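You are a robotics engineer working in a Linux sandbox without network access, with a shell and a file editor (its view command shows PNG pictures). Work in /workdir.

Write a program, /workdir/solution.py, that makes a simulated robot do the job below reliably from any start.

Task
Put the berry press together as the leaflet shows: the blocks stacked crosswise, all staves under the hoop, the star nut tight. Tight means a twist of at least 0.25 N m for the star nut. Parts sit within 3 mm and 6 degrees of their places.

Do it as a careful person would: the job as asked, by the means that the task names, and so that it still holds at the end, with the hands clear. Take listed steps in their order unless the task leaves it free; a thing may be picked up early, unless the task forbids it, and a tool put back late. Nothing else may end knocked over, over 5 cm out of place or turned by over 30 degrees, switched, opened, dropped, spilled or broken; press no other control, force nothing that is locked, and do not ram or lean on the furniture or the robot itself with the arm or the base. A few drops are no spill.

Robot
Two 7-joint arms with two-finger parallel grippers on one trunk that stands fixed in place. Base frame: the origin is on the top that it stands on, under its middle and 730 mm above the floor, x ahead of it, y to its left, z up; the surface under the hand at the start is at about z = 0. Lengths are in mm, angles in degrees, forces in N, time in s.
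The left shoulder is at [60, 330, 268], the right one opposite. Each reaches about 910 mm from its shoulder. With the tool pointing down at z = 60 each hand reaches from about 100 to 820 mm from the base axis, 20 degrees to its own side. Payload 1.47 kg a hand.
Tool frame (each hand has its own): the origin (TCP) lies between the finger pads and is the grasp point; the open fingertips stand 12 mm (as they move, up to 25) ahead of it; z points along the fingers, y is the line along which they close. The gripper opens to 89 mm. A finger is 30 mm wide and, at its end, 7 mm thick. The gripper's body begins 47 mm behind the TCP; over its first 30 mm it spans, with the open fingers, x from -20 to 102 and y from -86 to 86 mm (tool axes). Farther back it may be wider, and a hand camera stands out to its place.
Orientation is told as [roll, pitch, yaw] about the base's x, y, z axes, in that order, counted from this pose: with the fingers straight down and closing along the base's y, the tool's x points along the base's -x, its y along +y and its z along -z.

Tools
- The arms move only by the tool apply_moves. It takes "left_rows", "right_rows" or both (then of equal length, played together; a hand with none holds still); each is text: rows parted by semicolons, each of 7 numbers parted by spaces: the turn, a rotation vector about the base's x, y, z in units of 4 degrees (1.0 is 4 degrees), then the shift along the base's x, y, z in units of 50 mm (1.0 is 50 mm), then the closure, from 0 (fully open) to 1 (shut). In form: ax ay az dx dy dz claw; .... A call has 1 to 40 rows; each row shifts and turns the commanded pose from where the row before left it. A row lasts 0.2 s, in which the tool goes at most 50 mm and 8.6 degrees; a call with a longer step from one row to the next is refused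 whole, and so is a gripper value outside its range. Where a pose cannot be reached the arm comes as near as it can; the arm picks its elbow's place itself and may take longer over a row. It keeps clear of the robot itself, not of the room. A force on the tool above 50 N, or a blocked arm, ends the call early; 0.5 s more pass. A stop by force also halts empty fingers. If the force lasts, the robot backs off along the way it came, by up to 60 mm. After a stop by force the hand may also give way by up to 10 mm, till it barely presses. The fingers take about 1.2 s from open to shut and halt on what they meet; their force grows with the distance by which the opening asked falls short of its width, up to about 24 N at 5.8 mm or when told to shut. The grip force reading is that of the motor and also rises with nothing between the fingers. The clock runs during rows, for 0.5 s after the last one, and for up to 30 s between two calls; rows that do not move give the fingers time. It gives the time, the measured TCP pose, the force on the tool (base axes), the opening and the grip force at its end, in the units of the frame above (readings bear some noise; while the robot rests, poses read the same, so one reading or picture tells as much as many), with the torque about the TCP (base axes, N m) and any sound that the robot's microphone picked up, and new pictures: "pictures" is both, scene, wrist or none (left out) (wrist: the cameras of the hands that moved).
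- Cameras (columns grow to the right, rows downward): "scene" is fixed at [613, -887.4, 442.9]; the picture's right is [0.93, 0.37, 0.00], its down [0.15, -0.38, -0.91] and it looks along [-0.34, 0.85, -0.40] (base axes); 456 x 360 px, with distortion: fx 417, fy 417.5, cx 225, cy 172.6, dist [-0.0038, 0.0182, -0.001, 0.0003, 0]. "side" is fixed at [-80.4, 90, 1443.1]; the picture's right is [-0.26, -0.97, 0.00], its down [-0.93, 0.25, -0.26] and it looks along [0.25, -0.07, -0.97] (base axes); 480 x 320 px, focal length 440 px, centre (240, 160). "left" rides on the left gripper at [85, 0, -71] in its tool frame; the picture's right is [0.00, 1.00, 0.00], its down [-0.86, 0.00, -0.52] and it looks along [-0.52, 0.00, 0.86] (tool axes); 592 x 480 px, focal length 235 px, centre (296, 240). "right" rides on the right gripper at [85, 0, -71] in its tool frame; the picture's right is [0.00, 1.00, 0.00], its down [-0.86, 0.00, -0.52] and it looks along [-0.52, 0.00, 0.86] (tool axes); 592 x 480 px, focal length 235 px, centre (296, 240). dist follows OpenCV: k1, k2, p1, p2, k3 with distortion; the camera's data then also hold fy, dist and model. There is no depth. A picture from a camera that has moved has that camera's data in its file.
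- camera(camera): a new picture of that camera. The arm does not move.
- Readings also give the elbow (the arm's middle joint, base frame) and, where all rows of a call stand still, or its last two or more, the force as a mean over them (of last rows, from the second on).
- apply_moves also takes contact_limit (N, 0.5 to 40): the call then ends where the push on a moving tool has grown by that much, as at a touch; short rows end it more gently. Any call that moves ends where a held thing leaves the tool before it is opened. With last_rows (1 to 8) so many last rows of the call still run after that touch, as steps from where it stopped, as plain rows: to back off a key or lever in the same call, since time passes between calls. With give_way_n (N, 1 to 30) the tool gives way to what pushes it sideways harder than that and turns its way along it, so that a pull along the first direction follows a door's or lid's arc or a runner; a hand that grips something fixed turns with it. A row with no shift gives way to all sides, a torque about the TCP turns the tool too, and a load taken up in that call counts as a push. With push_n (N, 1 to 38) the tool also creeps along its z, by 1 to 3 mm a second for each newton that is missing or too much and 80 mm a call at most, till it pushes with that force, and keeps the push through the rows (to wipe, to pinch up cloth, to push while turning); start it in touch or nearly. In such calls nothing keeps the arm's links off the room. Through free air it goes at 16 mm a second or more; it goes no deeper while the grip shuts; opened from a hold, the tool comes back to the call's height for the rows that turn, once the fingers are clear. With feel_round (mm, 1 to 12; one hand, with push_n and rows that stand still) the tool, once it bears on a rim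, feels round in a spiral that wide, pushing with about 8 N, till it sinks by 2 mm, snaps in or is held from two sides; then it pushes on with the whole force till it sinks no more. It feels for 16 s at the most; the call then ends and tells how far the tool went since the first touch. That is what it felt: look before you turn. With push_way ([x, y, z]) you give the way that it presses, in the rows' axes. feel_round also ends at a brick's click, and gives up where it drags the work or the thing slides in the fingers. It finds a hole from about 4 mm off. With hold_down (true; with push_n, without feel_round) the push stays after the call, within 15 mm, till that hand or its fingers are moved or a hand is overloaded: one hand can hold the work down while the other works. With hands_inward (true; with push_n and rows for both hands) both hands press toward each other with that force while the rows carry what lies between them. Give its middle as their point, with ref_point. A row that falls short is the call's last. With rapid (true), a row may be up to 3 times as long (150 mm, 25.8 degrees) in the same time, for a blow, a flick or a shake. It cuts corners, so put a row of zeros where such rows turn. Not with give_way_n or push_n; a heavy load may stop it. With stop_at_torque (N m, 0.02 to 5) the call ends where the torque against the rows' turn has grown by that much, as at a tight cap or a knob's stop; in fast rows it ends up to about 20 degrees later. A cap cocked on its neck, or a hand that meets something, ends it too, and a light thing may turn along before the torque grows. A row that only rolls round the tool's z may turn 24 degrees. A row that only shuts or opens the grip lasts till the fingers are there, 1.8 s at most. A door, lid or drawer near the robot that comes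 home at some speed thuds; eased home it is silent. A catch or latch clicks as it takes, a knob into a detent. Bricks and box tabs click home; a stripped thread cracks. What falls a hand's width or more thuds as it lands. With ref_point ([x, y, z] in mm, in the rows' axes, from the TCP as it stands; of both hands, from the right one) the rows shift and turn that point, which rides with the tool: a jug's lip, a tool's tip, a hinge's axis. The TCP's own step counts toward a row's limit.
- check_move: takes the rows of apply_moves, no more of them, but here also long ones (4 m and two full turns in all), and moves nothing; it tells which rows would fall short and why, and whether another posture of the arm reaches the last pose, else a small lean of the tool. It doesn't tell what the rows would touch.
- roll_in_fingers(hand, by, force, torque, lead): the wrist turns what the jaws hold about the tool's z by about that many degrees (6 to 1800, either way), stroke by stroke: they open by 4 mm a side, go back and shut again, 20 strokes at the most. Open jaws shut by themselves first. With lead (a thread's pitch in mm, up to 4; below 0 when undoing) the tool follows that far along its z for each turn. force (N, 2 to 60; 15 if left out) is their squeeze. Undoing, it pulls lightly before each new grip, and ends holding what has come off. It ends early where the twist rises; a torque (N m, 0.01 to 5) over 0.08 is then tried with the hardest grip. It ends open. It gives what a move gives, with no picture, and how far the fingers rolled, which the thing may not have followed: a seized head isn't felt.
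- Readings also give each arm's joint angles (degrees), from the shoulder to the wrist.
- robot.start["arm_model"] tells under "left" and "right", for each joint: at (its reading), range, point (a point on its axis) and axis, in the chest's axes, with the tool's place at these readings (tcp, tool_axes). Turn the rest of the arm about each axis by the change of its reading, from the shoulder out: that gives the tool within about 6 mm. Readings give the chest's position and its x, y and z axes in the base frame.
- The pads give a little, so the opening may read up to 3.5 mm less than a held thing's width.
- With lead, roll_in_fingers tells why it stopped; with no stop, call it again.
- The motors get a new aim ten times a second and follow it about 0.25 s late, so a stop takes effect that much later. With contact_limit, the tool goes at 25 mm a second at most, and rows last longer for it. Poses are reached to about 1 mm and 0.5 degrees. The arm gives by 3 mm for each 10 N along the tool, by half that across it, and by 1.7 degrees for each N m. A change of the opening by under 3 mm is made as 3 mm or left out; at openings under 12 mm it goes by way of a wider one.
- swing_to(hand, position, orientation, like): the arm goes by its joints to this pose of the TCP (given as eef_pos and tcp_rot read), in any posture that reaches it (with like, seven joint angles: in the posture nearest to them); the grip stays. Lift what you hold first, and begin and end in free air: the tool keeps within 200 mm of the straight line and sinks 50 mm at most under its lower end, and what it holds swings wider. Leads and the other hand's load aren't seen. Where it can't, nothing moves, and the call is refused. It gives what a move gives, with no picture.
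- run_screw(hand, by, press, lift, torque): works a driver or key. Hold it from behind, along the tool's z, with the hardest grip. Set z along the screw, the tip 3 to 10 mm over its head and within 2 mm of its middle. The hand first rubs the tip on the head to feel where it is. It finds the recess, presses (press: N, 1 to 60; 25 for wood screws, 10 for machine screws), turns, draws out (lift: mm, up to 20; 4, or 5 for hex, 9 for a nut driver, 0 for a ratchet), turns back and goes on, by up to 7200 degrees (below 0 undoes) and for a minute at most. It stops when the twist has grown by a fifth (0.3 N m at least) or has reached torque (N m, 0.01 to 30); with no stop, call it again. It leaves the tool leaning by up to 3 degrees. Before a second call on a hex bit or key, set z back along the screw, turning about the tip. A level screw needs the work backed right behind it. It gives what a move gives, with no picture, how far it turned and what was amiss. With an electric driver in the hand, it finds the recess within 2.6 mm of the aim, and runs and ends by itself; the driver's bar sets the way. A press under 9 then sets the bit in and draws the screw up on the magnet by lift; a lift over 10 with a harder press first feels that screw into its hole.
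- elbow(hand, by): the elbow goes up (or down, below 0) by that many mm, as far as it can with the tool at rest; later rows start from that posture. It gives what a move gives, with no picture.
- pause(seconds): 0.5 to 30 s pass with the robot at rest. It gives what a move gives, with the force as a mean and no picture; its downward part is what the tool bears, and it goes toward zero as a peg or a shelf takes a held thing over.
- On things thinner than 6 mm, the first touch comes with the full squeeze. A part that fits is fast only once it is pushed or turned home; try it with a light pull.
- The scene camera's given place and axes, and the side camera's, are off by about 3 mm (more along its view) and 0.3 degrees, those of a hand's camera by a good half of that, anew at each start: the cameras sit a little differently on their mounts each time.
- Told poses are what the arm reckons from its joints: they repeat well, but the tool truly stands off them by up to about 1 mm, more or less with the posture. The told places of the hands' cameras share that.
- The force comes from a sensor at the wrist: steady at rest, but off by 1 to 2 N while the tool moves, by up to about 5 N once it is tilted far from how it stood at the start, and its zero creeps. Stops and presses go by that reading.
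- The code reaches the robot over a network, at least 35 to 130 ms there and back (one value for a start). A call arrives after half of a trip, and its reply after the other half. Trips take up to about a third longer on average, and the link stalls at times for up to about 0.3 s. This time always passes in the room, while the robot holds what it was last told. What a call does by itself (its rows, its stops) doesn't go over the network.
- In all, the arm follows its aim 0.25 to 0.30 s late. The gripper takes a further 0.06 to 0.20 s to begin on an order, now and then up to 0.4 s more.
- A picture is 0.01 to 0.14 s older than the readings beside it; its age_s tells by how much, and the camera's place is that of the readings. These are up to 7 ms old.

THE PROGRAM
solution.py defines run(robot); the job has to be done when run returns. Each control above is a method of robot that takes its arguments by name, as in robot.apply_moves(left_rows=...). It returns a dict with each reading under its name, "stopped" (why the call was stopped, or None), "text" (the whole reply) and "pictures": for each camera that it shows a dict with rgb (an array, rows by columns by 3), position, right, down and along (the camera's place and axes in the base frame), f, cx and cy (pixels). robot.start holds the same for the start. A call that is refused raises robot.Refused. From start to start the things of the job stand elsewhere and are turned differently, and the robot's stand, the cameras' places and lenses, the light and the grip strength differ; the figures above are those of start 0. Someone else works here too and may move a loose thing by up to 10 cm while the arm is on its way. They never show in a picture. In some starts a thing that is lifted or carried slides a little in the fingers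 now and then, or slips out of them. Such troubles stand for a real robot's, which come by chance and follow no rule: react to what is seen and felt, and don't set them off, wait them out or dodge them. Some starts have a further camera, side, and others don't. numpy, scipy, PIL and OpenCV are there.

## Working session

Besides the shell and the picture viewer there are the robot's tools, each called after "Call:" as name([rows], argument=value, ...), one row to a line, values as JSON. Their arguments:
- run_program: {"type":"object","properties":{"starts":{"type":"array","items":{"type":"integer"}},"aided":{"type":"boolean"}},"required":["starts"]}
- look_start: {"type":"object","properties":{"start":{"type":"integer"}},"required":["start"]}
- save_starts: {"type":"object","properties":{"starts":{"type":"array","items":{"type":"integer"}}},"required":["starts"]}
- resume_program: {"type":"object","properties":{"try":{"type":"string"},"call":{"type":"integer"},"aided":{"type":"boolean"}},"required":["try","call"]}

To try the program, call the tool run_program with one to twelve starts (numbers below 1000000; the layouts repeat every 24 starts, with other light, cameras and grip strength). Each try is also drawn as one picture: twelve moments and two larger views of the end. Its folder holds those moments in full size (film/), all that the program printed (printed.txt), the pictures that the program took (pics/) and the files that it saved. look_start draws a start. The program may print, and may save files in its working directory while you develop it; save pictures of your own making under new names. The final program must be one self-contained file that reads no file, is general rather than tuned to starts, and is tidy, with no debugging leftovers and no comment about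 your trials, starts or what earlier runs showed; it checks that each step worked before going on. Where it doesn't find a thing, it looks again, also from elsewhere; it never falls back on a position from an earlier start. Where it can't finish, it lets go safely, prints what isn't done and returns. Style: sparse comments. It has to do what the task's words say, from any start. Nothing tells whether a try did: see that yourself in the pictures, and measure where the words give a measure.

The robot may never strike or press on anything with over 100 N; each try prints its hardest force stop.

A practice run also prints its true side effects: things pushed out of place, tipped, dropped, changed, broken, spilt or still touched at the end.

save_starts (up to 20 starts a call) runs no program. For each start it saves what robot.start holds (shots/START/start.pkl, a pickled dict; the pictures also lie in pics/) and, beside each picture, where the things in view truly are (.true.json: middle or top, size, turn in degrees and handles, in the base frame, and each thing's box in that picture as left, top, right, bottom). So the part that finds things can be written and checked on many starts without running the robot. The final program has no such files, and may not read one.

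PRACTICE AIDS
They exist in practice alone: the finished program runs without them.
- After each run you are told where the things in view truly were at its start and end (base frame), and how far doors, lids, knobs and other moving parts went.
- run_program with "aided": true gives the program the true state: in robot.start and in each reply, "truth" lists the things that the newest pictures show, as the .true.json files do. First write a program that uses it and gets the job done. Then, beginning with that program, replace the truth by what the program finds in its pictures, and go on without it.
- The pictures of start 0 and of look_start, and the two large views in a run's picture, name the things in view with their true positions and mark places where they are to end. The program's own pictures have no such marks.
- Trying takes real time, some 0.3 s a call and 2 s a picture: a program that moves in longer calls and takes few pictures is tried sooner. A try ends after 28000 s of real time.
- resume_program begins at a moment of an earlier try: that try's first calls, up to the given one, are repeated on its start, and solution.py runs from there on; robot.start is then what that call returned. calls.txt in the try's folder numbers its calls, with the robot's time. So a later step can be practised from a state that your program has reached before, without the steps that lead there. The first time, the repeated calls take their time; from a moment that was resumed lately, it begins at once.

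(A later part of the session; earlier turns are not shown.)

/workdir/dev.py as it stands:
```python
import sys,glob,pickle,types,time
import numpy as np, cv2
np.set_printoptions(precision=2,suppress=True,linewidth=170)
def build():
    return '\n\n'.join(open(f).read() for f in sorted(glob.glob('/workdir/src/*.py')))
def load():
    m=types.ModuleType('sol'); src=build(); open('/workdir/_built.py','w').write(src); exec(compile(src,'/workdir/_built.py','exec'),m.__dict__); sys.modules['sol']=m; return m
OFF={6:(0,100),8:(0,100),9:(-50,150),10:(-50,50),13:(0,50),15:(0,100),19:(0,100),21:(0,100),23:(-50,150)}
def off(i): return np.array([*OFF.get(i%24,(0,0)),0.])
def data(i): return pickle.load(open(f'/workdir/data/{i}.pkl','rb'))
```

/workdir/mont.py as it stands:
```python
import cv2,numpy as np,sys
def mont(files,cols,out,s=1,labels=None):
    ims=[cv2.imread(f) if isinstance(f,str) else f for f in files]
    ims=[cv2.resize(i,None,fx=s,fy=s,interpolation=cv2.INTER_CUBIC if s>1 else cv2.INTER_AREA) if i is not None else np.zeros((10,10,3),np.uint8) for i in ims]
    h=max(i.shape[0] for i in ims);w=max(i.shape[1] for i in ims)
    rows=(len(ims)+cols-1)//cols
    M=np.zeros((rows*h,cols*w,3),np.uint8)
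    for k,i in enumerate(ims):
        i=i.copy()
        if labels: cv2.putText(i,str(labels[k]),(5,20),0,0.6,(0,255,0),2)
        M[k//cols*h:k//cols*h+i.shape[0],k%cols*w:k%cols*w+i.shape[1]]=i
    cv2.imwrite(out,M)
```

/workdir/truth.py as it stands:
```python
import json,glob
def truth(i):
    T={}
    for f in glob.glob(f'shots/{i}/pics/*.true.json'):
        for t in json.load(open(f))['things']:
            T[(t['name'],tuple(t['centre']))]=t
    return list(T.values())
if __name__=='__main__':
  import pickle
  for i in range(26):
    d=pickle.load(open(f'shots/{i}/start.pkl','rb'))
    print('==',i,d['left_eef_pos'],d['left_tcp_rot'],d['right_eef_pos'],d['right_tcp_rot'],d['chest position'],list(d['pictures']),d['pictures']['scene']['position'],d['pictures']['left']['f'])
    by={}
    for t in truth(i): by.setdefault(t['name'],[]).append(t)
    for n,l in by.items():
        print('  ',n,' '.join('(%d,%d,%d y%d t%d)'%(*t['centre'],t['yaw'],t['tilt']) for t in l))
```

```bash
cd /workdir && grep -h REFUSED runs/04[4-9]*/log.txt runs/05*/log.txt | cut -c16-170 | sed 's/[0-9]\+/N/g' | sort | uniq -c | sort -rn | head; for r in 101 102 103 104 105 106 107 108 110; do ./brief 052_start$r | grep -v "ASIDE\|SURVEY" | cut -c1-150; done
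```

```text
    460     REFUSED swing_to it found no way there; nothing moved
== 052_start101
 171   284  410    REFUSED swing_to it found no way there; nothing moved
 173   286  411    REFUSED swing_to it found no way there; nothing moved
 175   288  412    REFUSED swing_to it found no way there; nothing moved
 177   290  414    REFUSED swing_to it found no way there; nothing moved
 179   292  415    REFUSED swing_to it found no way there; nothing moved
 179   292  415 TROUBLE no clear way for the right arm
 482   801 1020 TROUBLE could not make out or take hold of: stave
 482   801 1020 FIND ([array([365.62, 224.87,  58.11])],) 0
 651  1201 1732   NUT TOP 1.5413601349978592
 652  1203 1734 END undone [] robot time 1501
== 052_start102
 298   498  601    REFUSED swing_to it found no way there; nothing moved
 299   498  602    REFUSED swing_to it found no way there; nothing moved
 706  1363 1890   NUT TOP 1.2413601349978478
 707  1365 1891 END undone [] robot time 1670
== 052_start103
 112   182  297    SOUND ['thud']
 112   182  297 TROUBLE the left hand did not get through
 113   183  298 FIND ([array([359.17, 109.84, 178.3 ])],) 0
 260   404  503    REFUSED swing_to it found no way there; nothing moved
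 262   406  505    REFUSED swing_to it found no way there; nothing moved
 264   410  506    REFUSED swing_to it found no way there; nothing moved
 266   412  508    REFUSED swing_to it found no way there; nothing moved
 268   413  509    REFUSED swing_to it found no way there; nothing moved
 268   413  509 TROUBLE no clear way for the right arm
 314   494  585    REFUSED swing_to it found no way there; nothing moved
 316   497  587    REFUSED swing_to it found no way there; nothing moved
 318   500  588    REFUSED swing_to it found no way there; nothing moved
 320   503  590    REFUSED swing_to it found no way there; nothing moved
 322   505  591    REFUSED swing_to it found no way there; nothing moved
 322   505  591 TROUBLE no clear way for the left arm
 324   508  595    REFUSED swing_to it found no way there; nothing moved
 326   509  596    REFUSED swing_to it found no way there; nothing moved
 328   513  598    REFUSED swing_to it found no way there; nothing moved
 330   516  599    REFUSED swing_to it found no way there; nothing moved
 332   518  600    REFUSED swing_to it found no way there; nothing moved
 332   518  600 TROUBLE no clear way for the left arm
 384   609  703 TROUBLE the right hand did not get through
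 385   610  704 FIND ([array([ 390.64, -245.73,  107.23])],) 0
 475   717  814    SOUND ['thud']
 475   717  814 TROUBLE the right hand did not get through
 476   718  815 FIND ([array([ 508.62, -376.12,  216.38])],) 0
 688  1063 1317 TROUBLE could not make out or take hold of: stave
 688  1063 1317 FIND ([array([364.7 , 105.46,  57.93])],) 0
 748  1113 1359   GONE ['stave (364.7 105.5 57.9) y90.0 t0.0 sc0.05L']
 845  1302 1598 TROUBLE the stave has met something too early
 846  1303 1602   REPLAN put 0
 857  1320 1640 FIND ([array([361.99, 103.82,  57.9 ])],) 0
 938  1418 1747   LOWER  calls 5 height -0.7 side (-0.6 -1.4)
 986  1663 2190   NUT TOP 0.9413601349978649
 987  1666 2192 END undone [] robot time 1927
== 052_start104
 313   536  631    REFUSED swing_to it found no way there; nothing moved
 315   538  633    REFUSED swing_to it found no way there; nothing moved
 317   541  635    REFUSED swing_to it found no way there; nothing moved
 319   544  637    REFUSED swing_to it found no way there; nothing moved
 321   545  638    REFUSED swing_to it found no way there; nothing moved
 321   545  638 TROUBLE no clear way for the left arm
 332   567  661    REFUSED swing_to it found no way there; nothing moved
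 333   567  661    REFUSED swing_to it found no way there; nothing moved
 337   575  674 TROUBLE the block has slid in the fingers
 338   577  676   REPLAN put 2
 349   593  697 TROUBLE could not make out or take hold of: block
 349   593  697 FIND ([array([225.79, 194.35,  48.23])],) 0
 409   636  736   GONE ['block (225.8 194.4 48.2) y-27.5 t38.7 sc0.19L']
 530   851 1012   CHECK stave (362.3 -33.9 86.8) y-161.5 t0.1 sc0.46L seated (2.2 0.5)  
 629  1020 1297   LOWER the stave does not go in calls 26 height 12.5 side (-2.8 -0.0)
 629  1020 1297 TROUBLE the stave does not go in
 630  1021 1300   REPLAN put 0
 642  1039 1325 FIND ([array([327.77,  23.72,  75.65]), array([224.64, 160.73,  57.95])],) 0
 717  1108 1389 AUDIT 5
 740  1149 1441 TROUBLE the stave is out of reach this way
 845  1486 2009   NUT TOP 1.7413601349978762
 846  1488 2011 END undone [] robot time 1767
== 052_start105
 108   163  292 TROUBLE the strainer is out of reach this way
 118   185  309    SOUND ['thud']
 118   185  309 TROUBLE the left hand did not get through
 119   186  310 FIND ([array([308.49, 260.86, 177.05])],) 0
 230   339  451 TROUBLE could not make out or take hold of: half plate
 230   339  451 FIND ([array([226.02, 481.03,  15.81])],) 0
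 287   386  490   GONE ['half plate (226.0 481.0 15.8) y-153.3 t0.0 sc0.70L']
 336   468  570 TROUBLE the left hand did not get through
 413   603  714    REFUSED swing_to it found no way there; nothing moved
 460   690  808    REFUSED swing_to it found no way there; nothing moved
 462   696  816    REFUSED swing_to it found no way there; nothing moved
 464   699  819    REFUSED swing_to it found no way there; nothing moved
 466   700  822    REFUSED swing_to it found no way there; nothing moved
 466   700  822 TROUBLE no clear way for the right arm
 467   702  823   REPLAN put 2
 561   855 1063   CHECK stave (306.5 136.1 85.9) y165.5 t0.2 sc0.49L seated (0.8 3.3)  
 658  1024 1324   LOWER  calls 4 height -0.5 side (1.3 0.4)
 690  1082 1396    REFUSED swing_to it found no way there; nothing moved
 747  1172 1565   LOWER the stave does not go in calls 26 height 17.2 side (2.3 -1.6)
 747  1172 1565 TROUBLE the stave does not go in
 748  1173 1569   REPLAN put 0
 752  1177 1577 TROUBLE the stave cannot be put down this way
 753  1178 1578   REPLAN put 0
 755  1179 1580 TROUBLE the stave cannot be put down this way
 756  1180 1581   REPLAN put 0
 758  1182 1584 TROUBLE the stave cannot be put down this way
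 759  1183 1585   REPLAN put 0
 762  1186 1590 TROUBLE the stave cannot be put down this way
 763  1187 1591   REPLAN put 0
 766  1192 1596 TROUBLE the stave cannot be put down this way
 767  1193 1597   REPLAN put 0
 770  1202 1608 TROUBLE the stave cannot be put down this way
 771  1203 1609   REPLAN put 0
 772  1203 1610    REFUSED swing_to it found no way there; nothing moved
 775  1212 1620 TROUBLE the stave cannot be put down this way
 776  1214 1622   REPLAN put 0
 778  1216 1624 TROUBLE the stave cannot be put down this way
 779  1216 1625   REPLAN put 0
 780  1216 1626    REFUSED swing_to it found no way there; nothing moved
 790  1236 1655 FIND ([array([277.55,  74.69,  75.65]), array([254.76, 304.73,  57.94])],) 0
 865  1310 1726 AUDIT 5
 908  1383 1819    REFUSED swing_to it found no way there; nothing moved
 910  1386 1820    REFUSED swing_to it found no way there; nothing moved
 912  1388 1823    REFUSED swing_to it found no way there; nothing moved
 914  1391 1824    REFUSED swing_to it found no way there; nothing moved
 916  1394 1826    REFUSED swing_to it found no way there; nothing moved
 916  1394 1826 TROUBLE no clear way for the right arm
 983  1676 2277   NUT TOP 0.9413601349978933
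 984  1679 2278 END undone [] robot time 2027
== 052_start106
 112   168  294 TROUBLE could not make out or take hold of: strainer
 112   168  294 FIND ([array([283.98, 175.52,  17.36])],) 0
 114   170  295 TROUBLE in recover the right hand did not get through
 114   170  295 FIND ([array([283.98, 175.52,  17.36])],) 1
 192   230  346 TROUBLE the strainer is out of reach this way
 248   334  443 TROUBLE could not make out or take hold of: half plate
 248   334  443 FIND ([array([238.01, 320.14,  15.88])],) 0
 308   378  483   GONE ['half plate (238.0 320.1 15.9) y76.2 t0.0 sc0.06L']
 344   458  570    REFUSED swing_to it found no way there; nothing moved
 346   461  572    REFUSED swing_to it found no way there; nothing moved
 348   464  574    REFUSED swing_to it found no way there; nothing moved
 350   467  575    REFUSED swing_to it found no way there; nothing moved
 352   468  576    REFUSED swing_to it found no way there; nothing moved
 352   468  576 TROUBLE no clear way for the right arm
 354   477  589    REFUSED swing_to it found no way there; nothing moved
 356   479  590    REFUSED swing_to it found no way there; nothing moved
 358   483  592    REFUSED swing_to it found no way there; nothing moved
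 360   485  594    REFUSED swing_to it found no way there; nothing moved
 362   487  595    REFUSED swing_to it found no way there; nothing moved
 362   487  595 TROUBLE no clear way for the right arm
 411   588  714    REFUSED swing_to it found no way there; nothing moved
 413   591  717    REFUSED swing_to it found no way there; nothing moved
 415   594  718    REFUSED swing_to it found no way there; nothing moved
 417   595  719    REFUSED swing_to it found no way there; nothing moved
 417   595  720 TROUBLE no clear way for the right arm
 419   600  730    REFUSED swing_to it found no way there; nothing moved
 421   603  732    REFUSED swing_to it found no way there; nothing moved
 423   606  734    REFUSED swing_to it found no way there; nothing moved
 425   609  736    REFUSED swing_to it found no way there; nothing moved
 427   611  737    REFUSED swing_to it found no way there; nothing moved
 427   611  737 TROUBLE no clear way for the right arm
 429   617  746    REFUSED swing_to it found no way there; nothing moved
 431   620  748    REFUSED swing_to it found no way there; nothing moved
 433   622  750    REFUSED swing_to it found no way there; nothing moved
 435   624  751    REFUSED swing_to it found no way there; nothing moved
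 437   626  752    REFUSED swing_to it found no way there; nothing moved
 437   626  752 TROUBLE no clear way for the right arm
 482   705  849 TROUBLE the right arm was stopped on its way
 484   707  852 TROUBLE the right arm was stopped on its way
 486   709  854 TROUBLE the right arm was stopped on its way
 525   766  924 AUDIT 5
 800  1249 1532    REFUSED swing_to it found no way there; nothing moved
 802  1253 1537    REFUSED swing_to it found no way there; nothing moved
 804  1255 1540    REFUSED swing_to it found no way there; nothing moved
 806  1257 1542    REFUSED swing_to it found no way there; nothing moved
 806  1257 1542 TROUBLE no clear way for the right arm
 807  1259 1544   REPLAN put 4
 862  1359 1667    REFUSED swing_to it found no way there; nothing moved
 864  1361 1669    REFUSED swing_to it found no way there; nothing moved
 866  1364 1670    REFUSED swing_to it found no way there; nothing moved
 868  1367 1672    REFUSED swing_to it found no way there; nothing moved
 870  1369 1674    REFUSED swing_to it found no way there; nothing moved
 870  1369 1674 TROUBLE no clear way for the left arm
 937  1639 2154   NUT TOP 1.7413601349978762
 938  1642 2155 END undone [] robot time 1861
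== 052_start107
 194   333  440    REFUSED swing_to it found no way there; nothing moved
 196   334  441    REFUSED swing_to it found no way there; nothing moved
 198   338  443    REFUSED swing_to it found no way there; nothing moved
 200   340  445    REFUSED swing_to it found no way there; nothing moved
 202   341  446    REFUSED swing_to it found no way there; nothing moved
 202   341  446 TROUBLE no clear way for the left arm
 205   348  451    REFUSED swing_to it found no way there; nothing moved
 207   350  453    REFUSED swing_to it found no way there; nothing moved
 209   352  454    REFUSED swing_to it found no way there; nothing moved
 211   355  456    REFUSED swing_to it found no way there; nothing moved
 213   356  457    REFUSED swing_to it found no way there; nothing moved
 213   356  457 TROUBLE no clear way for the right arm
 474   793  959 AUDIT 5
 474   793  960   CHECK stave (321.1 -136.0 86.5) y-14.9 t0.0 sc0.51L seated (0.6 3.1)  
 624  1213 1738   NUT TOP 1.9413601349978649
 625  1216 1740 END undone [] robot time 1527
== 052_start108
 193   332  459    REFUSED swing_to it found no way there; nothing moved
 195   335  460    REFUSED swing_to it found no way there; nothing moved
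 197   337  462    REFUSED swing_to it found no way there; nothing moved
 199   339  463    REFUSED swing_to it found no way there; nothing moved
 201   342  465    REFUSED swing_to it found no way there; nothing moved
 201   342  465 TROUBLE no clear way for the left arm
 213   373  495    REFUSED swing_to it found no way there; nothing moved
 317   544  674   GONE ['stave (561.4 6.6 13.7) y94.4 t81.3 sc0.79']
 317   544  674 TROUBLE could not make out or take hold of: stave
 317   544  674 FIND ([array([561.44,   6.62,  13.72])],) 0
 561   966 1243 TROUBLE the stave has met something too early
 562   967 1243 FIND ([array([366.08, 104.46,  79.89]), array([366.08, 104.46,  79.89])],) 0
 692  1160 1455 TROUBLE the left hand did not get through
 693  1161 1455 FIND ([array([ 284.96, -250.16,  169.91])],) 0
 778  1435 1965   NUT TOP 1.5413601349978308
 779  1438 1967 END undone [] robot time 1719
== 052_start110
 198   339  446    REFUSED swing_to it found no way there; nothing moved
 200   341  447    REFUSED swing_to it found no way there; nothing moved
 202   343  449    REFUSED swing_to it found no way there; nothing moved
 204   346  450    REFUSED swing_to it found no way there; nothing moved
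 206   348  452    REFUSED swing_to it found no way there; nothing moved
 206   348  452 TROUBLE no clear way for the left arm
 217   372  476    REFUSED swing_to it found no way there; nothing moved
 365   631  743    SOUND ['thud']
 365   631  743 TROUBLE the left hand did not get through
 366   632  743 FIND ([array([544.24, 264.45, 218.71])],) 0
 706  1352 1909   NUT TOP 1.7413601349978478
 707  1354 1911 END undone [] robot time 1688
```

```bash
cd /workdir && ./brief 052_start111 | cut -c1-190 | tail -45; cat t_plan.py; cat vt.py
```

```text
 720  1140 1443 PLAN star nut 1.4s star nut (182.8 -384.2 31.5) y22.8 t0.0 sc0.59L right ASIDE to (234.8 -256.1 8.0) gap 16.7 30.0 cost 6.0 2.0 5.9 w 49.5 op 71.5 61.5 tilt 44 45
 752  1197 1505 TROUBLE the left hand did not get through
 753  1198 1506 FIND ([array([ 232.36, -256.43,  180.89])],) 0
 810  1243 1561 SURVEY  ['(-0.1 -1.8 -0.7 -1.7 -2.3 0.1)', '(-0.2 1.7 -0.7 -1.9 -1.1 -1.8)'] missing []
 810  1243 1563 PLAN star nut 1.6s star nut (221.7 -268.8 28.5) y-102.5 t74.6 sc0.53 left ASIDE to (218.1 -288.7 32.8) gap 11.0 11.7 cost 7.1 4.0 2.8 w 47.0 op 69.0 59.0 tilt 18 15
 823  1281 1607 TROUBLE the star nut cannot be put down this way
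 824  1282 1608   REPLAN put 6
 836  1300 1641 PLAN star nut 1.9s star nut (223.7 -266.8 32.8) y155.4 t90.0 sc0.26L left ASIDE to (201.3 -267.9 32.8) gap 18.1 10.6 cost 6.9 4.0 2.5 w 47.0 op 69.0 59.0 tilt 45 15
 849  1322 1663    REFUSED swing_to it found no way there; nothing moved
 851  1326 1667    REFUSED swing_to it found no way there; nothing moved
 853  1328 1670    REFUSED swing_to it found no way there; nothing moved
 855  1330 1673    REFUSED swing_to it found no way there; nothing moved
 855  1330 1673 TROUBLE no clear way for the left arm
 856  1332 1675   REPLAN put 6
 858  1334 1678 TROUBLE the star nut cannot be put down this way
 859  1335 1679   REPLAN put 6
 869  1352 1704 TROUBLE could not make out or take hold of: star nut
 869  1352 1704 FIND ([array([ 354.51, -166.26,   38.73])],) 1
 945  1405 1761   GONE ['star nut (354.5 -166.3 38.7) y-25.6 t90.1 sc0.50L']
 945  1405 1769 SURVEY  ['(-0.1 -1.8 -0.7 -1.7 -2.3 0.1)', '(-0.2 1.7 -0.7 -1.9 -1.1 -1.8)'] missing []
 945  1405 1769 PLAN star nut 0.2s star nut (365.9 -171.9 29.8) y-27.2 t89.6 sc0.59 left ASIDE to (354.7 -176.1 7.9) gap 30.0 14.9 cost 5.1 2.0 7.6 w 49.5 op 71.5 61.5 tilt 29 60
 955  1436 1793    SOUND ['thud']
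 955  1436 1793 TROUBLE the left hand did not get through
 956  1437 1794 FIND ([array([ 365.12, -172.41,  191.82])],) 2
1007  1489 1841 SURVEY  ['(-0.1 -1.8 -0.7 -1.7 -2.3 0.1)', '(-0.2 1.7 -0.7 -1.9 -1.1 -1.8)'] missing []
1007  1489 1841 PLAN star nut 0.2s star nut (379.9 -163.8 29.8) y-19.8 t89.6 sc0.54 left ASIDE to (354.7 -166.1 7.9) gap 30.0 11.4 cost 6.2 2.0 7.7 w 49.5 op 71.5 61.5 tilt 29 60
1019  1521 1864 TROUBLE the left arm was stopped on its way
1020  1522 1864 FIND ([array([ 340.29, -142.1 ,  143.7 ])],) 0
1095  1594 1917 AUDIT 5
1095  1594 1917 SURVEY  ['(-0.1 -1.8 -0.7 -1.7 -2.3 0.1)', '(-0.2 1.7 -0.7 -1.9 -1.1 -1.8)'] missing []
1095  1594 1935 PLAN star nut 18.2s star nut (342.3 -94.4 27.8) y-68.1 t74.0 sc0.53 left ASIDE to (344.7 -166.1 7.9) gap 0.3 30.0 cost 34.2 2.0 3.1 w 49.5 op 71.5 61.5 tilt 53 20
1098  1617 1945 TROUBLE the star nut is out of reach this way
1098  1617 1958 PLAN star nut 12.6s star nut (342.3 -94.4 27.8) y-43.5 t74.0 sc0.53 left ASIDE to (344.7 -166.1 7.9) gap -0.8 20.6 cost 42.4 2.0 5.0 w 49.5 op 64.5 61.5 tilt 29 45
1105  1644 1973 TROUBLE could not make out or take hold of: star nut
1105  1644 1973 FIND ([array([341.41, -95.34,  28.04])],) 1
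1197  1715 2027 AUDIT 5
1197  1715 2027 SURVEY  ['(-0.1 -1.8 -0.7 -1.7 -2.3 0.1)', '(-0.2 1.7 -0.7 -1.9 -1.1 -1.8)'] missing []
1197  1715 2038 PLAN star nut 11.2s star nut (342.4 -94.7 27.9) y136.9 t73.9 sc0.51 left ASIDE to (344.7 -166.1 7.9) gap -0.4 30.0 cost 39.6 2.0 7.0 w 49.5 op 58.5 61.5 tilt 28 45
1204  1739 2050 TROUBLE could not make out or take hold of: star nut
1204  1739 2050 FIND ([array([341.35, -95.44,  28.1 ])],) 2
1272  1816 2100 AUDIT 5
1272  1816 2100 SURVEY  ['(-0.1 -1.8 -0.7 -1.7 -2.3 0.1)', '(-0.2 1.7 -0.7 -1.9 -1.1 -1.8)'] missing []
1272  1816 2111 PLAN star nut 10.9s star nut (342.3 -94.1 28.1) y-42.9 t74.4 sc0.49 right ASIDE to (344.7 -166.1 7.9) gap -0.7 30.0 cost 51.4 2.0 9.5 w 49.5 op 58.5 61.5 tilt 14 60
1321  2073 2562   NUT TOP 1.0413601349978876
1322  2076 2564 END undone [] robot time 2237
from vt import *
import sys,types
class FakeRobot:
    def __init__(s,i): s.start=pickle.load(open(f'shots/{i}/start.pkl','rb'))
def setup(i):
    L,E=pickle.load(open(f'/workdir/data/scene{i}.pkl','rb')); K=[]
    for n,t,R,s,lv in L:
        K.append(Thing(SH[n],Pose(t,R),s)); K[-1].level=lv
    J=Job(FakeRobot(i)); J.scene.things=K
    return J
CNT=collections.Counter()
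def fswing(a,pose,joints):
    CNT['swing']+=1; a.pose=a.aim=pose; a.joints=joints; return True
def fgo(a,*path,**k):
    for p in path:
        a.joints=a.chain.solve([p],a.joints)[0][0]; a.pose=a.aim=p
Arm.swing=fswing; Arm.go=fgo
def fly(J,m):
    a=m.arm; s=''
    try:
        a.opening=m.pick.opening; J.pilot.fly(a,m.pick.top,m.pick.joints)
    except Trouble as e: s+='[NOWAY pick %s]'%e; fswing(a,m.pick.top,m.pick.joints)
    a.load,a.hold,a.opening=m.thing,m.pick.grasp.pose.inv(),m.pick.grasp.width
    w=wound_back(a,m.put) if m.thing.shape is NUT and isinstance(m.put.pose,Goal) else m.put
    try: J.pilot.fly(a,w.top,w.joints)
    except Trouble as e: s+='[NOWAY put %s]'%e; fswing(a,w.top,w.joints)
    a.load=None; a.opening=m.put.opening
    return s
def go(i,verbose,stop=None):
    J=setup(i); sc=J.scene; CNT.clear()
    for a in J.arms: fswing(a,a.home,a.home_joints)
    t00=time.time(); txt=''; n=0; tf=0
    while sc.undone():
        st=sc.undone()[0]; t0=time.time()
        try: m=J.plan(st)
        except Trouble as e:
            things=e.things; G=sc.goals(st)
            if stop: return J
            txt+=' FAIL(%s %s)'%(st.shape.name,[t.middle.round() for t in things]); things[0].seat=G[0].seat; things[0].pose=G[0].shifted(-EZ*st.drop); continue
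        if isinstance(m,Shove):
            txt+=' SHOVE(%s %s gap %.1f cost %.0f tilt %d)'%(m.arm.name,m.by.round(),m.pick.gap,m.pick.cost,angle(m.pick.hand.R[:,2],-EZ)); m.thing.pose=m.thing.pose.shifted(m.by-4*unit(m.by)); m.thing.moves+=1; continue
        th=m.thing; final=isinstance(m.put.pose,Goal); n+=1
        if verbose: print('%.1fs'%(time.time()-t0),desc(th),m.arm.name,'final' if final else 'aside %s'%m.put.pose.t.round(),'gap %.1f %.1f'%(m.pick.gap,m.put.gap),'cost %.1f %.1f %.1f'%(m.pick.cost,m.pick.grasp.cost,m.put.cost),'w',m.pick.grasp.width,'op',m.pick.opening,m.put.opening,'tilt %d %d'%(angle(m.pick.hand.R[:,2],-EZ),angle(m.put.hand.R[:,2],-EZ)))
        t1=time.time()
        txt+=' %s%s%d%s'%(th.shape.name[:2] if th.shape is not NUT else 'N',m.arm.name[0].upper(),m.cost,'' if final else '*')+('!' if m.pick.gap<3 else '')+fly(J,m); tf+=time.time()-t1
        th.moves+=1
        if final: th.pose=m.put.pose.shifted(-EZ*st.drop); th.seat=m.put.pose.seat
        else: th.pose=m.put.pose; th.seat=None
    print(i,'%.0fs (fly %.0f) moves %d swings %d'%(time.time()-t00,tf,n,CNT['swing']),txt,flush=True)
if __name__=='__main__':
    for i in sys.argv[1:]: go(int(i),len(sys.argv)==2)
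import dev,pickle,time,cv2,numpy as np
from mont import mont
S=dev.load(); globals().update({k:v for k,v in S.__dict__.items() if not k.startswith('__')})
from truth import truth
def mkview(p,M):
    tool=Pose(p['pos'],Rotation.from_euler('xyz',p['rot'],degrees=True).as_matrix()@DOWN)
    v=View(p,M[p['hand']],tool,p['opening']); v.tag=p.get('tag'); return v
def views_of(i):
    M={h:Mount() for h in HANDS}
    return [mkview(p,M) for p in dev.data(i)],M
COL={'stave':(0,255,0),'block':(255,255,0),'base':(0,255,255)}
def draw(view,things,s=2,mask=True):
    im=view.rgb[...,::-1].copy()
    if mask: im[~view.free]=(im[~view.free]*.6+(60,0,0)).astype(np.uint8)
    im=cv2.resize(im,None,fx=s,fy=s,interpolation=cv2.INTER_CUBIC)
    for t in things:
        m=Match(t,[view],things)
        for u,v in view.project(t.pose(t.shape.points[m.index])):
            cv2.circle(im,(int(((u+.5)*s-.5)*16),int(((v+.5)*s-.5)*16)),14,COL.get(t.shape.name,(255,0,255)),-1,cv2.LINE_AA,4)
    return im
def desc(t):
    R=t.pose.R; return '%-11s %s yaw %6.1f tilt %5.1f sc %.2f'%(t.shape.name,t.pose.t.round(1),heading(R[:,0]),angle(R[:,2],EZ),t.score)
SH={s.name:s for s in (STAND,PRESS,UNDERLAY,RACK,BOARD,HOOP,STRAINER,DISC,PLATE,NUT,BLOCK,STAVE)}
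def found(i):
    V,M=views_of(i); L,E=pickle.load(open(f'/workdir/data/found{i}.pkl','rb'))
    for h in M: M[h].error=E[h]
    return V,[Thing(SH[n],Pose(t,R),s) for n,t,R,s in L]
```

```bash
cd /workdir && ./lg 052_start106 104 116 all | cut -c1-230; echo ....; ./lg 052_start106 470 530 all | cut -c1-230
```

```text
 104   123   98       . apply r (566.9 -129.9 229.7) (-0.2 24.8 -0.1) F (0.4 -0.9 -0.6) op 88.8 j7 -156 
 105   123  271 SURVEY  ['(-0.1 1.0 -0.4 2.1 0.3 -1.5)', '(-2.4 1.9 -0.7 -0.4 -0.2 0.4)'] missing []
 105   123  271      base (277.8 -24.6 75.7) y-0.0 t0.1 sc0.68 
 105   123  271      leaflet (624.5 20.0 136.1) y-93.9 t60.4 sc0.77 
 105   123  271      mat (295.2 -25.0 8.0) y-0.0 t0.0 sc0.77 
 105   123  271      rack (420.2 243.2 17.6) y89.9 t0.0 sc0.92L 
 105   123  271      rack (420.0 -292.2 17.8) y90.1 t0.0 sc0.86L 
 105   123  271      hoop (295.2 -349.4 17.3) y-0.0 t0.0 sc0.89L 
 105   123  271      strainer (286.2 174.4 17.3) y0.1 t0.0 sc0.80L 
 105   123  271      thrust disc (340.0 -194.7 13.2) y-0.0 t0.0 sc0.87L 
 105   123  271      half plate (341.5 310.1 15.8) y-90.1 t0.0 sc0.84L 
 105   123  271      half plate (232.5 359.3 16.0) y76.1 t0.0 sc0.77L 
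 105   123  271      block (92.1 -75.0 10.8) y118.7 t90.0 sc0.75L 
 105   123  271      block (98.3 49.4 16.5) y-168.5 t6.5 sc0.76 
 105   123  271      block (147.5 258.2 20.9) y24.3 t0.0 sc0.67L 
 105   123  271      block (-27.2 -240.5 13.0) y139.2 t0.0 sc0.68L 
 105   123  271      stave (372.8 139.9 57.9) y31.0 t0.0 sc0.74L 
 105   123  271      stave (532.2 -362.5 5.9) y-106.1 t90.0 sc0.74L 
 105   123  271      stave (493.0 275.7 49.9) y62.5 t0.0 sc0.73L 
 105   123  271      stave (440.7 -112.1 57.9) y112.0 t180.0 sc0.73L 
 105   123  271      stave (508.3 -177.4 26.8) y-98.8 t116.0 sc0.72 
 105   123  271      stave (477.5 360.3 49.9) y35.0 t0.0 sc0.69L 
 105   123  271      stave (476.3 408.1 49.9) y89.4 t0.0 sc0.77L 
 105   123  271      stave (424.0 84.1 58.0) y-8.1 t180.0 sc0.71L 
 105   123  271      stave (420.2 -345.7 58.0) y-88.4 t0.0 sc0.64L 
 105   123  271      stave (428.0 -434.7 58.0) y174.1 t0.0 sc0.59L 
 105   123  271      star nut (252.1 -181.0 31.8) y23.3 t0.0 sc0.54L 
 105   123  271 PLAN strainer 0.3s strainer (286.2 174.4 17.3) y0.1 t0.0 sc0.80L right final to (289.9 -24.7 40.3) gap 30.0 5.5 cost 3.6 0.0 4.0 w 21 op 43 33 tilt 30 29
 106   155  286       . apply r (566.7 -130.2 229.4) (-0.1 24.9 0.0) F (-0.1 -0.9 -0.5) op 43.7 j7 -156 
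 107   161  289       . swing r (276.3 174.0 201.7) (-0.1 30.0 -180.0) F (1.0 1.0 1.0) op 43.7 j7 98 
 110   166  292       . apply r (276.4 174.1 91.4) (0.0 29.9 -180.0) F (1.4 0.8 0.8) op 43.7 j7 108 
 111   166  293    refine strainer (284.0 175.5 17.4) y-179.9 t0.0 sc0.79L moved (-2.2 1.2 0.1) 0.0  
 112   168  294       . apply r (275.6 175.0 84.1) (0.0 29.9 -179.9) F (1.5 0.6 0.8) op 43.7 j7 93 
 112   168  294 TROUBLE could not make out or take hold of: strainer
 112   168  294 FIND ([array([283.98, 175.52,  17.36])],) 0
 114   170  295       . apply r (274.8 174.8 239.7) (-0.1 29.9 -179.9) F (1.5 0.8 1.0) op 43.7 j7 88 
 114   170  295 SURVEY the right hand did not get through ['(-0.1 1.0 -0.4 2.1 0.3 -1.5)', '(-2.4 1.9 -0.7 -0.4 -0.2 0.4)'] missing []
 114   170  295 TROUBLE in recover the right hand did not get through
 114   170  295 FIND ([array([283.98, 175.52,  17.36])],) 1
 115   174  298       . swing r (270.0 -469.6 350.2) (-0.2 0.0 79.8) F (0.7 -0.3 0.0) op 43.7 j7 66 
....
 470   685  823    load block (175.5 146.2 181.8) y-119.5 t0.2 sc0.39 in hand (0.1 -0.7 -1.1) (-0.0 -0.0 -0.6) 
 471   692  830       . apply r (177.9 148.6 52.8) (0.0 -14.9 -120.5) F (0.7 -1.0 -0.8) op 22.1 j7 13 
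 472   692  831    load block (175.0 145.2 32.4) y-120.3 t0.2 sc0.39 in hand (0.5 -0.0 0.1) (0.0 -0.0 0.3) 
 473   693  832       . apply r (178.0 148.8 53.2) (0.0 -14.9 -120.5) F (1.0 -0.9 -0.6) op 22.1 j7 13 
 474   696  837       . apply r (178.1 149.2 42.3) (0.0 -14.9 -120.5) F (0.6 -1.2 0.1) op 22.1 j7 13 stopped in row 12 (right hand): TOUCH
 475   697  841       . apply r (178.0 149.0 42.2) (0.0 -15.0 -120.5) F (0.7 -1.2 0.2) op 22.1 j7 13 stopped in row 3 (right hand): TOUCH
 475   697  841   LOWER  calls 2 height 0.8 side (0.0 0.0)
 476   698  843       . apply r (178.0 148.9 42.2) (0.0 -15.0 -120.5) F (0.5 -0.9 -0.3) op 33.9 j7 13 
 477   700  844       . apply r (177.8 148.3 92.3) (0.0 -14.9 -120.5) F (0.4 -0.8 -0.7) op 33.9 j7 13 
 478   700  845    refine block (175.5 145.4 21.0) y-120.7 t0.0 sc0.61L moved (0.3 -0.1 0.0) 0.7  True
 478   700  845   CHECK block (175.5 145.4 21.0) y-120.7 t0.0 sc0.61L aside   
 478   700  845 PLAN lower blocks 0.5s block (175.5 145.4 21.0) y-120.7 t0.0 sc0.61L right final to (288.8 -44.4 71.1) gap 16.2 7.7 cost 2.3 0.0 2.6 w 74 op 89.0 86 tilt 15 15
 480   702  846       . apply r (177.3 148.2 195.7) (0.0 -14.9 -120.5) F (0.9 -0.9 -1.0) op 33.9 j7 14 
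 481   704  848       . apply r (178.6 146.8 193.6) (0.2 -15.0 -120.1) F (2.2 -3.4 -3.2) op 87.6 j7 14 
 482   705  849       . swing r (166.8 147.8 204.5) (-3.8 -13.3 -111.4) F (1.3 -2.5 -0.3) op 88.5 j7 6 stopped (left hand): the arm was blocked (arm near the other arm)
 482   705  849 TROUBLE the right arm was stopped on its way
 482   705  849 PLAN lower blocks 0.5s block (175.5 145.4 21.0) y59.3 t0.0 sc0.61L right final to (288.8 -44.4 71.1) gap 11.5 7.7 cost 3.0 0.0 2.6 w 74 op 89.0 86 tilt 14 15
 483   706  850       . apply r (167.1 147.7 203.3) (-3.5 -13.6 -111.7) F (0.6 -1.7 -0.9) op 88.5 j7 6 
 484   707  852       . swing r (167.1 147.7 203.4) (-3.6 -13.6 -111.6) F (0.8 -1.2 -0.8) op 88.5 j7 6 stopped (left hand): the arm was blocked (upper arm on the other arm)
 484   707  852 TROUBLE the right arm was stopped on its way
 484   707  852 PLAN lower blocks 0.4s block (175.5 145.4 21.0) y-120.7 t0.0 sc0.61L right final to (288.8 -44.4 71.1) gap 14.9 8.5 cost 3.1 0.0 3.7 w 74 op 89.0 86 tilt 15 15
 485   708  853       . apply r (167.1 147.7 203.3) (-3.6 -13.6 -111.7) F (0.5 -0.9 -0.5) op 88.5 j7 6 
 486   709  854       . swing r (167.1 147.7 203.3) (-3.5 -13.6 -111.7) F (0.6 -1.1 -0.8) op 88.5 j7 6 stopped (left hand): the arm was blocked (upper arm on the other arm)
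 486   709  854 TROUBLE the right arm was stopped on its way
 486   709  855 PLAN lower blocks 1.6s block (175.5 145.4 21.0) y-120.7 t0.0 sc0.61L left final to (288.8 -44.4 71.1) gap 14.9 8.5 cost 5.5 0.0 2.6 w 74 op 89.0 86 tilt 15 15
 487   714  859       . swing r (269.6 -469.7 349.7) (0.0 0.0 80.1) F (0.5 -0.3 -0.3) op 88.5 j7 66 
 488   715  860       . apply l (270.1 469.5 350.0) (0.1 0.1 -80.1) F (0.3 -0.3 0.2) op 88.8 j7 66 
 489   718  861       . swing l (178.6 143.1 195.9) (0.1 -15.1 149.2) F (0.0 -0.1 0.5) op 88.8 j7 19 
 492   723  865       . apply l (178.4 143.1 85.0) (0.0 -15.1 149.2) F (-0.4 -0.4 0.7) op 88.8 j7 16 
 493   723  866    refine block (177.7 143.7 21.0) y-121.0 t0.0 sc0.70L moved (2.2 -1.7 -0.0) 0.2  
 494   726  868       . apply l (181.4 141.8 34.7) (0.0 -15.1 149.2) F (-0.2 0.3 0.6) op 88.8 j7 14 
 495   728  873       . apply l (181.4 141.8 34.7) (-0.1 -15.1 149.2) F (-0.3 0.2 0.7) op 73.9 j7 14 
 496   731  876       . apply l (181.0 142.2 196.3) (-0.1 -15.1 149.2) F (0.5 -0.1 0.5) op 73.9 j7 18 
 497   734  880       . swing l (288.9 -47.3 196.4) (0.0 -15.0 89.9) F (-0.4 0.0 0.3) op 73.9 j7 -24 
 499   734  881    load block (289.0 -43.3 182.4) y179.8 t0.1 sc0.52L in hand (0.2 -0.1 0.2) (0.0 0.0 0.0) 
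 499   734  881    press moved (1.1 -2.4 0.0) 0.00 (289.9 -25.7 7.7 0.0 -0.1 0.0)
 500   739  887       . apply l (289.8 -51.3 92.0) (0.0 -15.1 89.9) F (-0.4 0.3 0.4) op 73.9 j7 -23 
 501   739  888    load block (289.9 -47.2 78.1) y179.8 t0.1 sc0.42L in hand (-0.1 -0.0 -0.0) (0.0 0.0 -0.1) 
 501   739  888    press moved (0.2 0.3 0.0) 0.08 (290.1 -25.5 7.5 -0.0 -0.1 0.1)
 502   740  889       . apply l (289.9 -51.2 92.0) (0.0 -15.0 89.9) F (0.0 0.2 0.6) op 73.9 j7 -23 
 503   743  894       . apply l (290.2 -51.3 82.6) (0.0 -15.1 90.0) F (-0.2 0.3 0.6) op 73.9 j7 -22 stopped in row 11 (left hand): TOUCH
 503   743  894   LOWER  calls 1 height 0.6 side (0.0 0.0)
 504   744  896       . apply l (289.1 -50.6 84.5) (0.0 -15.1 89.9) F (-0.5 -0.1 0.2) op 73.9 j7 -22 
 505   745  900       . apply l (290.1 -50.1 82.5) (0.0 -15.1 89.9) F (-0.5 -0.2 0.6) op 73.9 j7 -22 stopped in row 4 (left hand): TOUCH
 505   745  900   TRIM 2 (0.3 -0.8 0.6) (0.2 0.4 0.5)
 506   746  903       . apply l (290.1 -50.1 82.4) (0.0 -15.1 89.9) F (-0.8 0.1 0.4) op 86.0 j7 -22 
 507   748  905       . apply l (289.3 -50.4 132.7) (0.0 -15.0 89.9) F (-0.1 0.1 0.4) op 86.0 j7 -23 
 508   748  906    refine block (290.9 -44.5 68.1) y-179.9 t0.1 sc0.53L moved (0.7 1.6 0.0) 0.0  True
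 508   748  906    press moved (0.3 -0.1 0.0) 0.02 (290.3 -25.6 7.9 0.0 -0.0 0.1)
 510   750  907       . apply l (289.3 -49.8 196.3) (0.0 -15.0 90.0) F (-0.4 -0.2 0.4) op 86.0 j7 -25 
 512   753  910       . apply l (278.7 -24.3 237.9) (0.1 -1.9 -10.4) F (0.1 -0.2 0.2) op 86.0 j7 -131 
 515   756  912       . apply l (291.1 -14.8 237.0) (0.0 -2.0 -90.0) F (0.0 -0.2 0.4) op 86.0 j7 -175 
 517   756  913    CHECK left hand would fall short: row 1 (row 1: joint 1, 7 at its end (1 is at the shoulder); short by 13.0 mm and 61.0 degrees; another posture of the arm reaches the last pose)
 518   761  917       . swing l (302.2 -23.9 238.0) (0.0 -1.9 -170.0) F (0.3 -0.1 0.3) op 86.0 j7 64 
 521   765  921       . apply l (290.2 -129.5 196.0) (0.1 47.9 -90.1) F (-0.6 -0.3 0.2) op 86.0 j7 156 
 524   766  923       . apply l (289.3 -76.2 219.2) (0.1 23.2 -90.1) F (-0.7 -0.2 0.0) op 86.0 j7 158 
 525   766  924 AUDIT 5
 525   766  924    press moved (0.4 0.7 0.0) 0.10 (290.7 -25.0 8.1 -0.1 -0.1 -0.0)
 525   766  924    refine block (290.2 -2.7 69.3) y-0.4 t0.1 sc0.72L moved (0.1 -0.3 -0.1) 0.6  True
 525   766  924    refine block (290.7 -44.5 68.7) y-0.2 t0.2 sc0.63L moved (-0.0 0.0 -0.0) 0.0  True
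 525   766  924   CHECK block (290.7 -44.5 68.7) y-0.2 t0.2 sc0.63L seated (1.5 0.2)  
 525   766  926 PLAN upper blocks 2.1s block (147.5 258.2 20.9) y24.3 t0.0 sc0.67L left ASIDE to (185.3 215.0 21.0) gap 23.0 30.0 cost 10.3 3.3 8.1 w 22 op 44 34 tilt 45 45
 526   770  928       . apply l (289.6 -76.6 219.4) (0.1 23.3 -90.1) F (-0.3 0.0 0.2) op 44.0 j7 158 
 527   777  934       . swing l (176.0 270.8 200.5) (0.0 45.1 24.3) F (1.1 -0.1 0.6) op 44.0 j7 -162 
 530   782  938       . apply l (175.8 271.0 90.6) (0.1 45.2 24.3) F (1.0 0.3 0.6) op 44.0 j7 -167 
```

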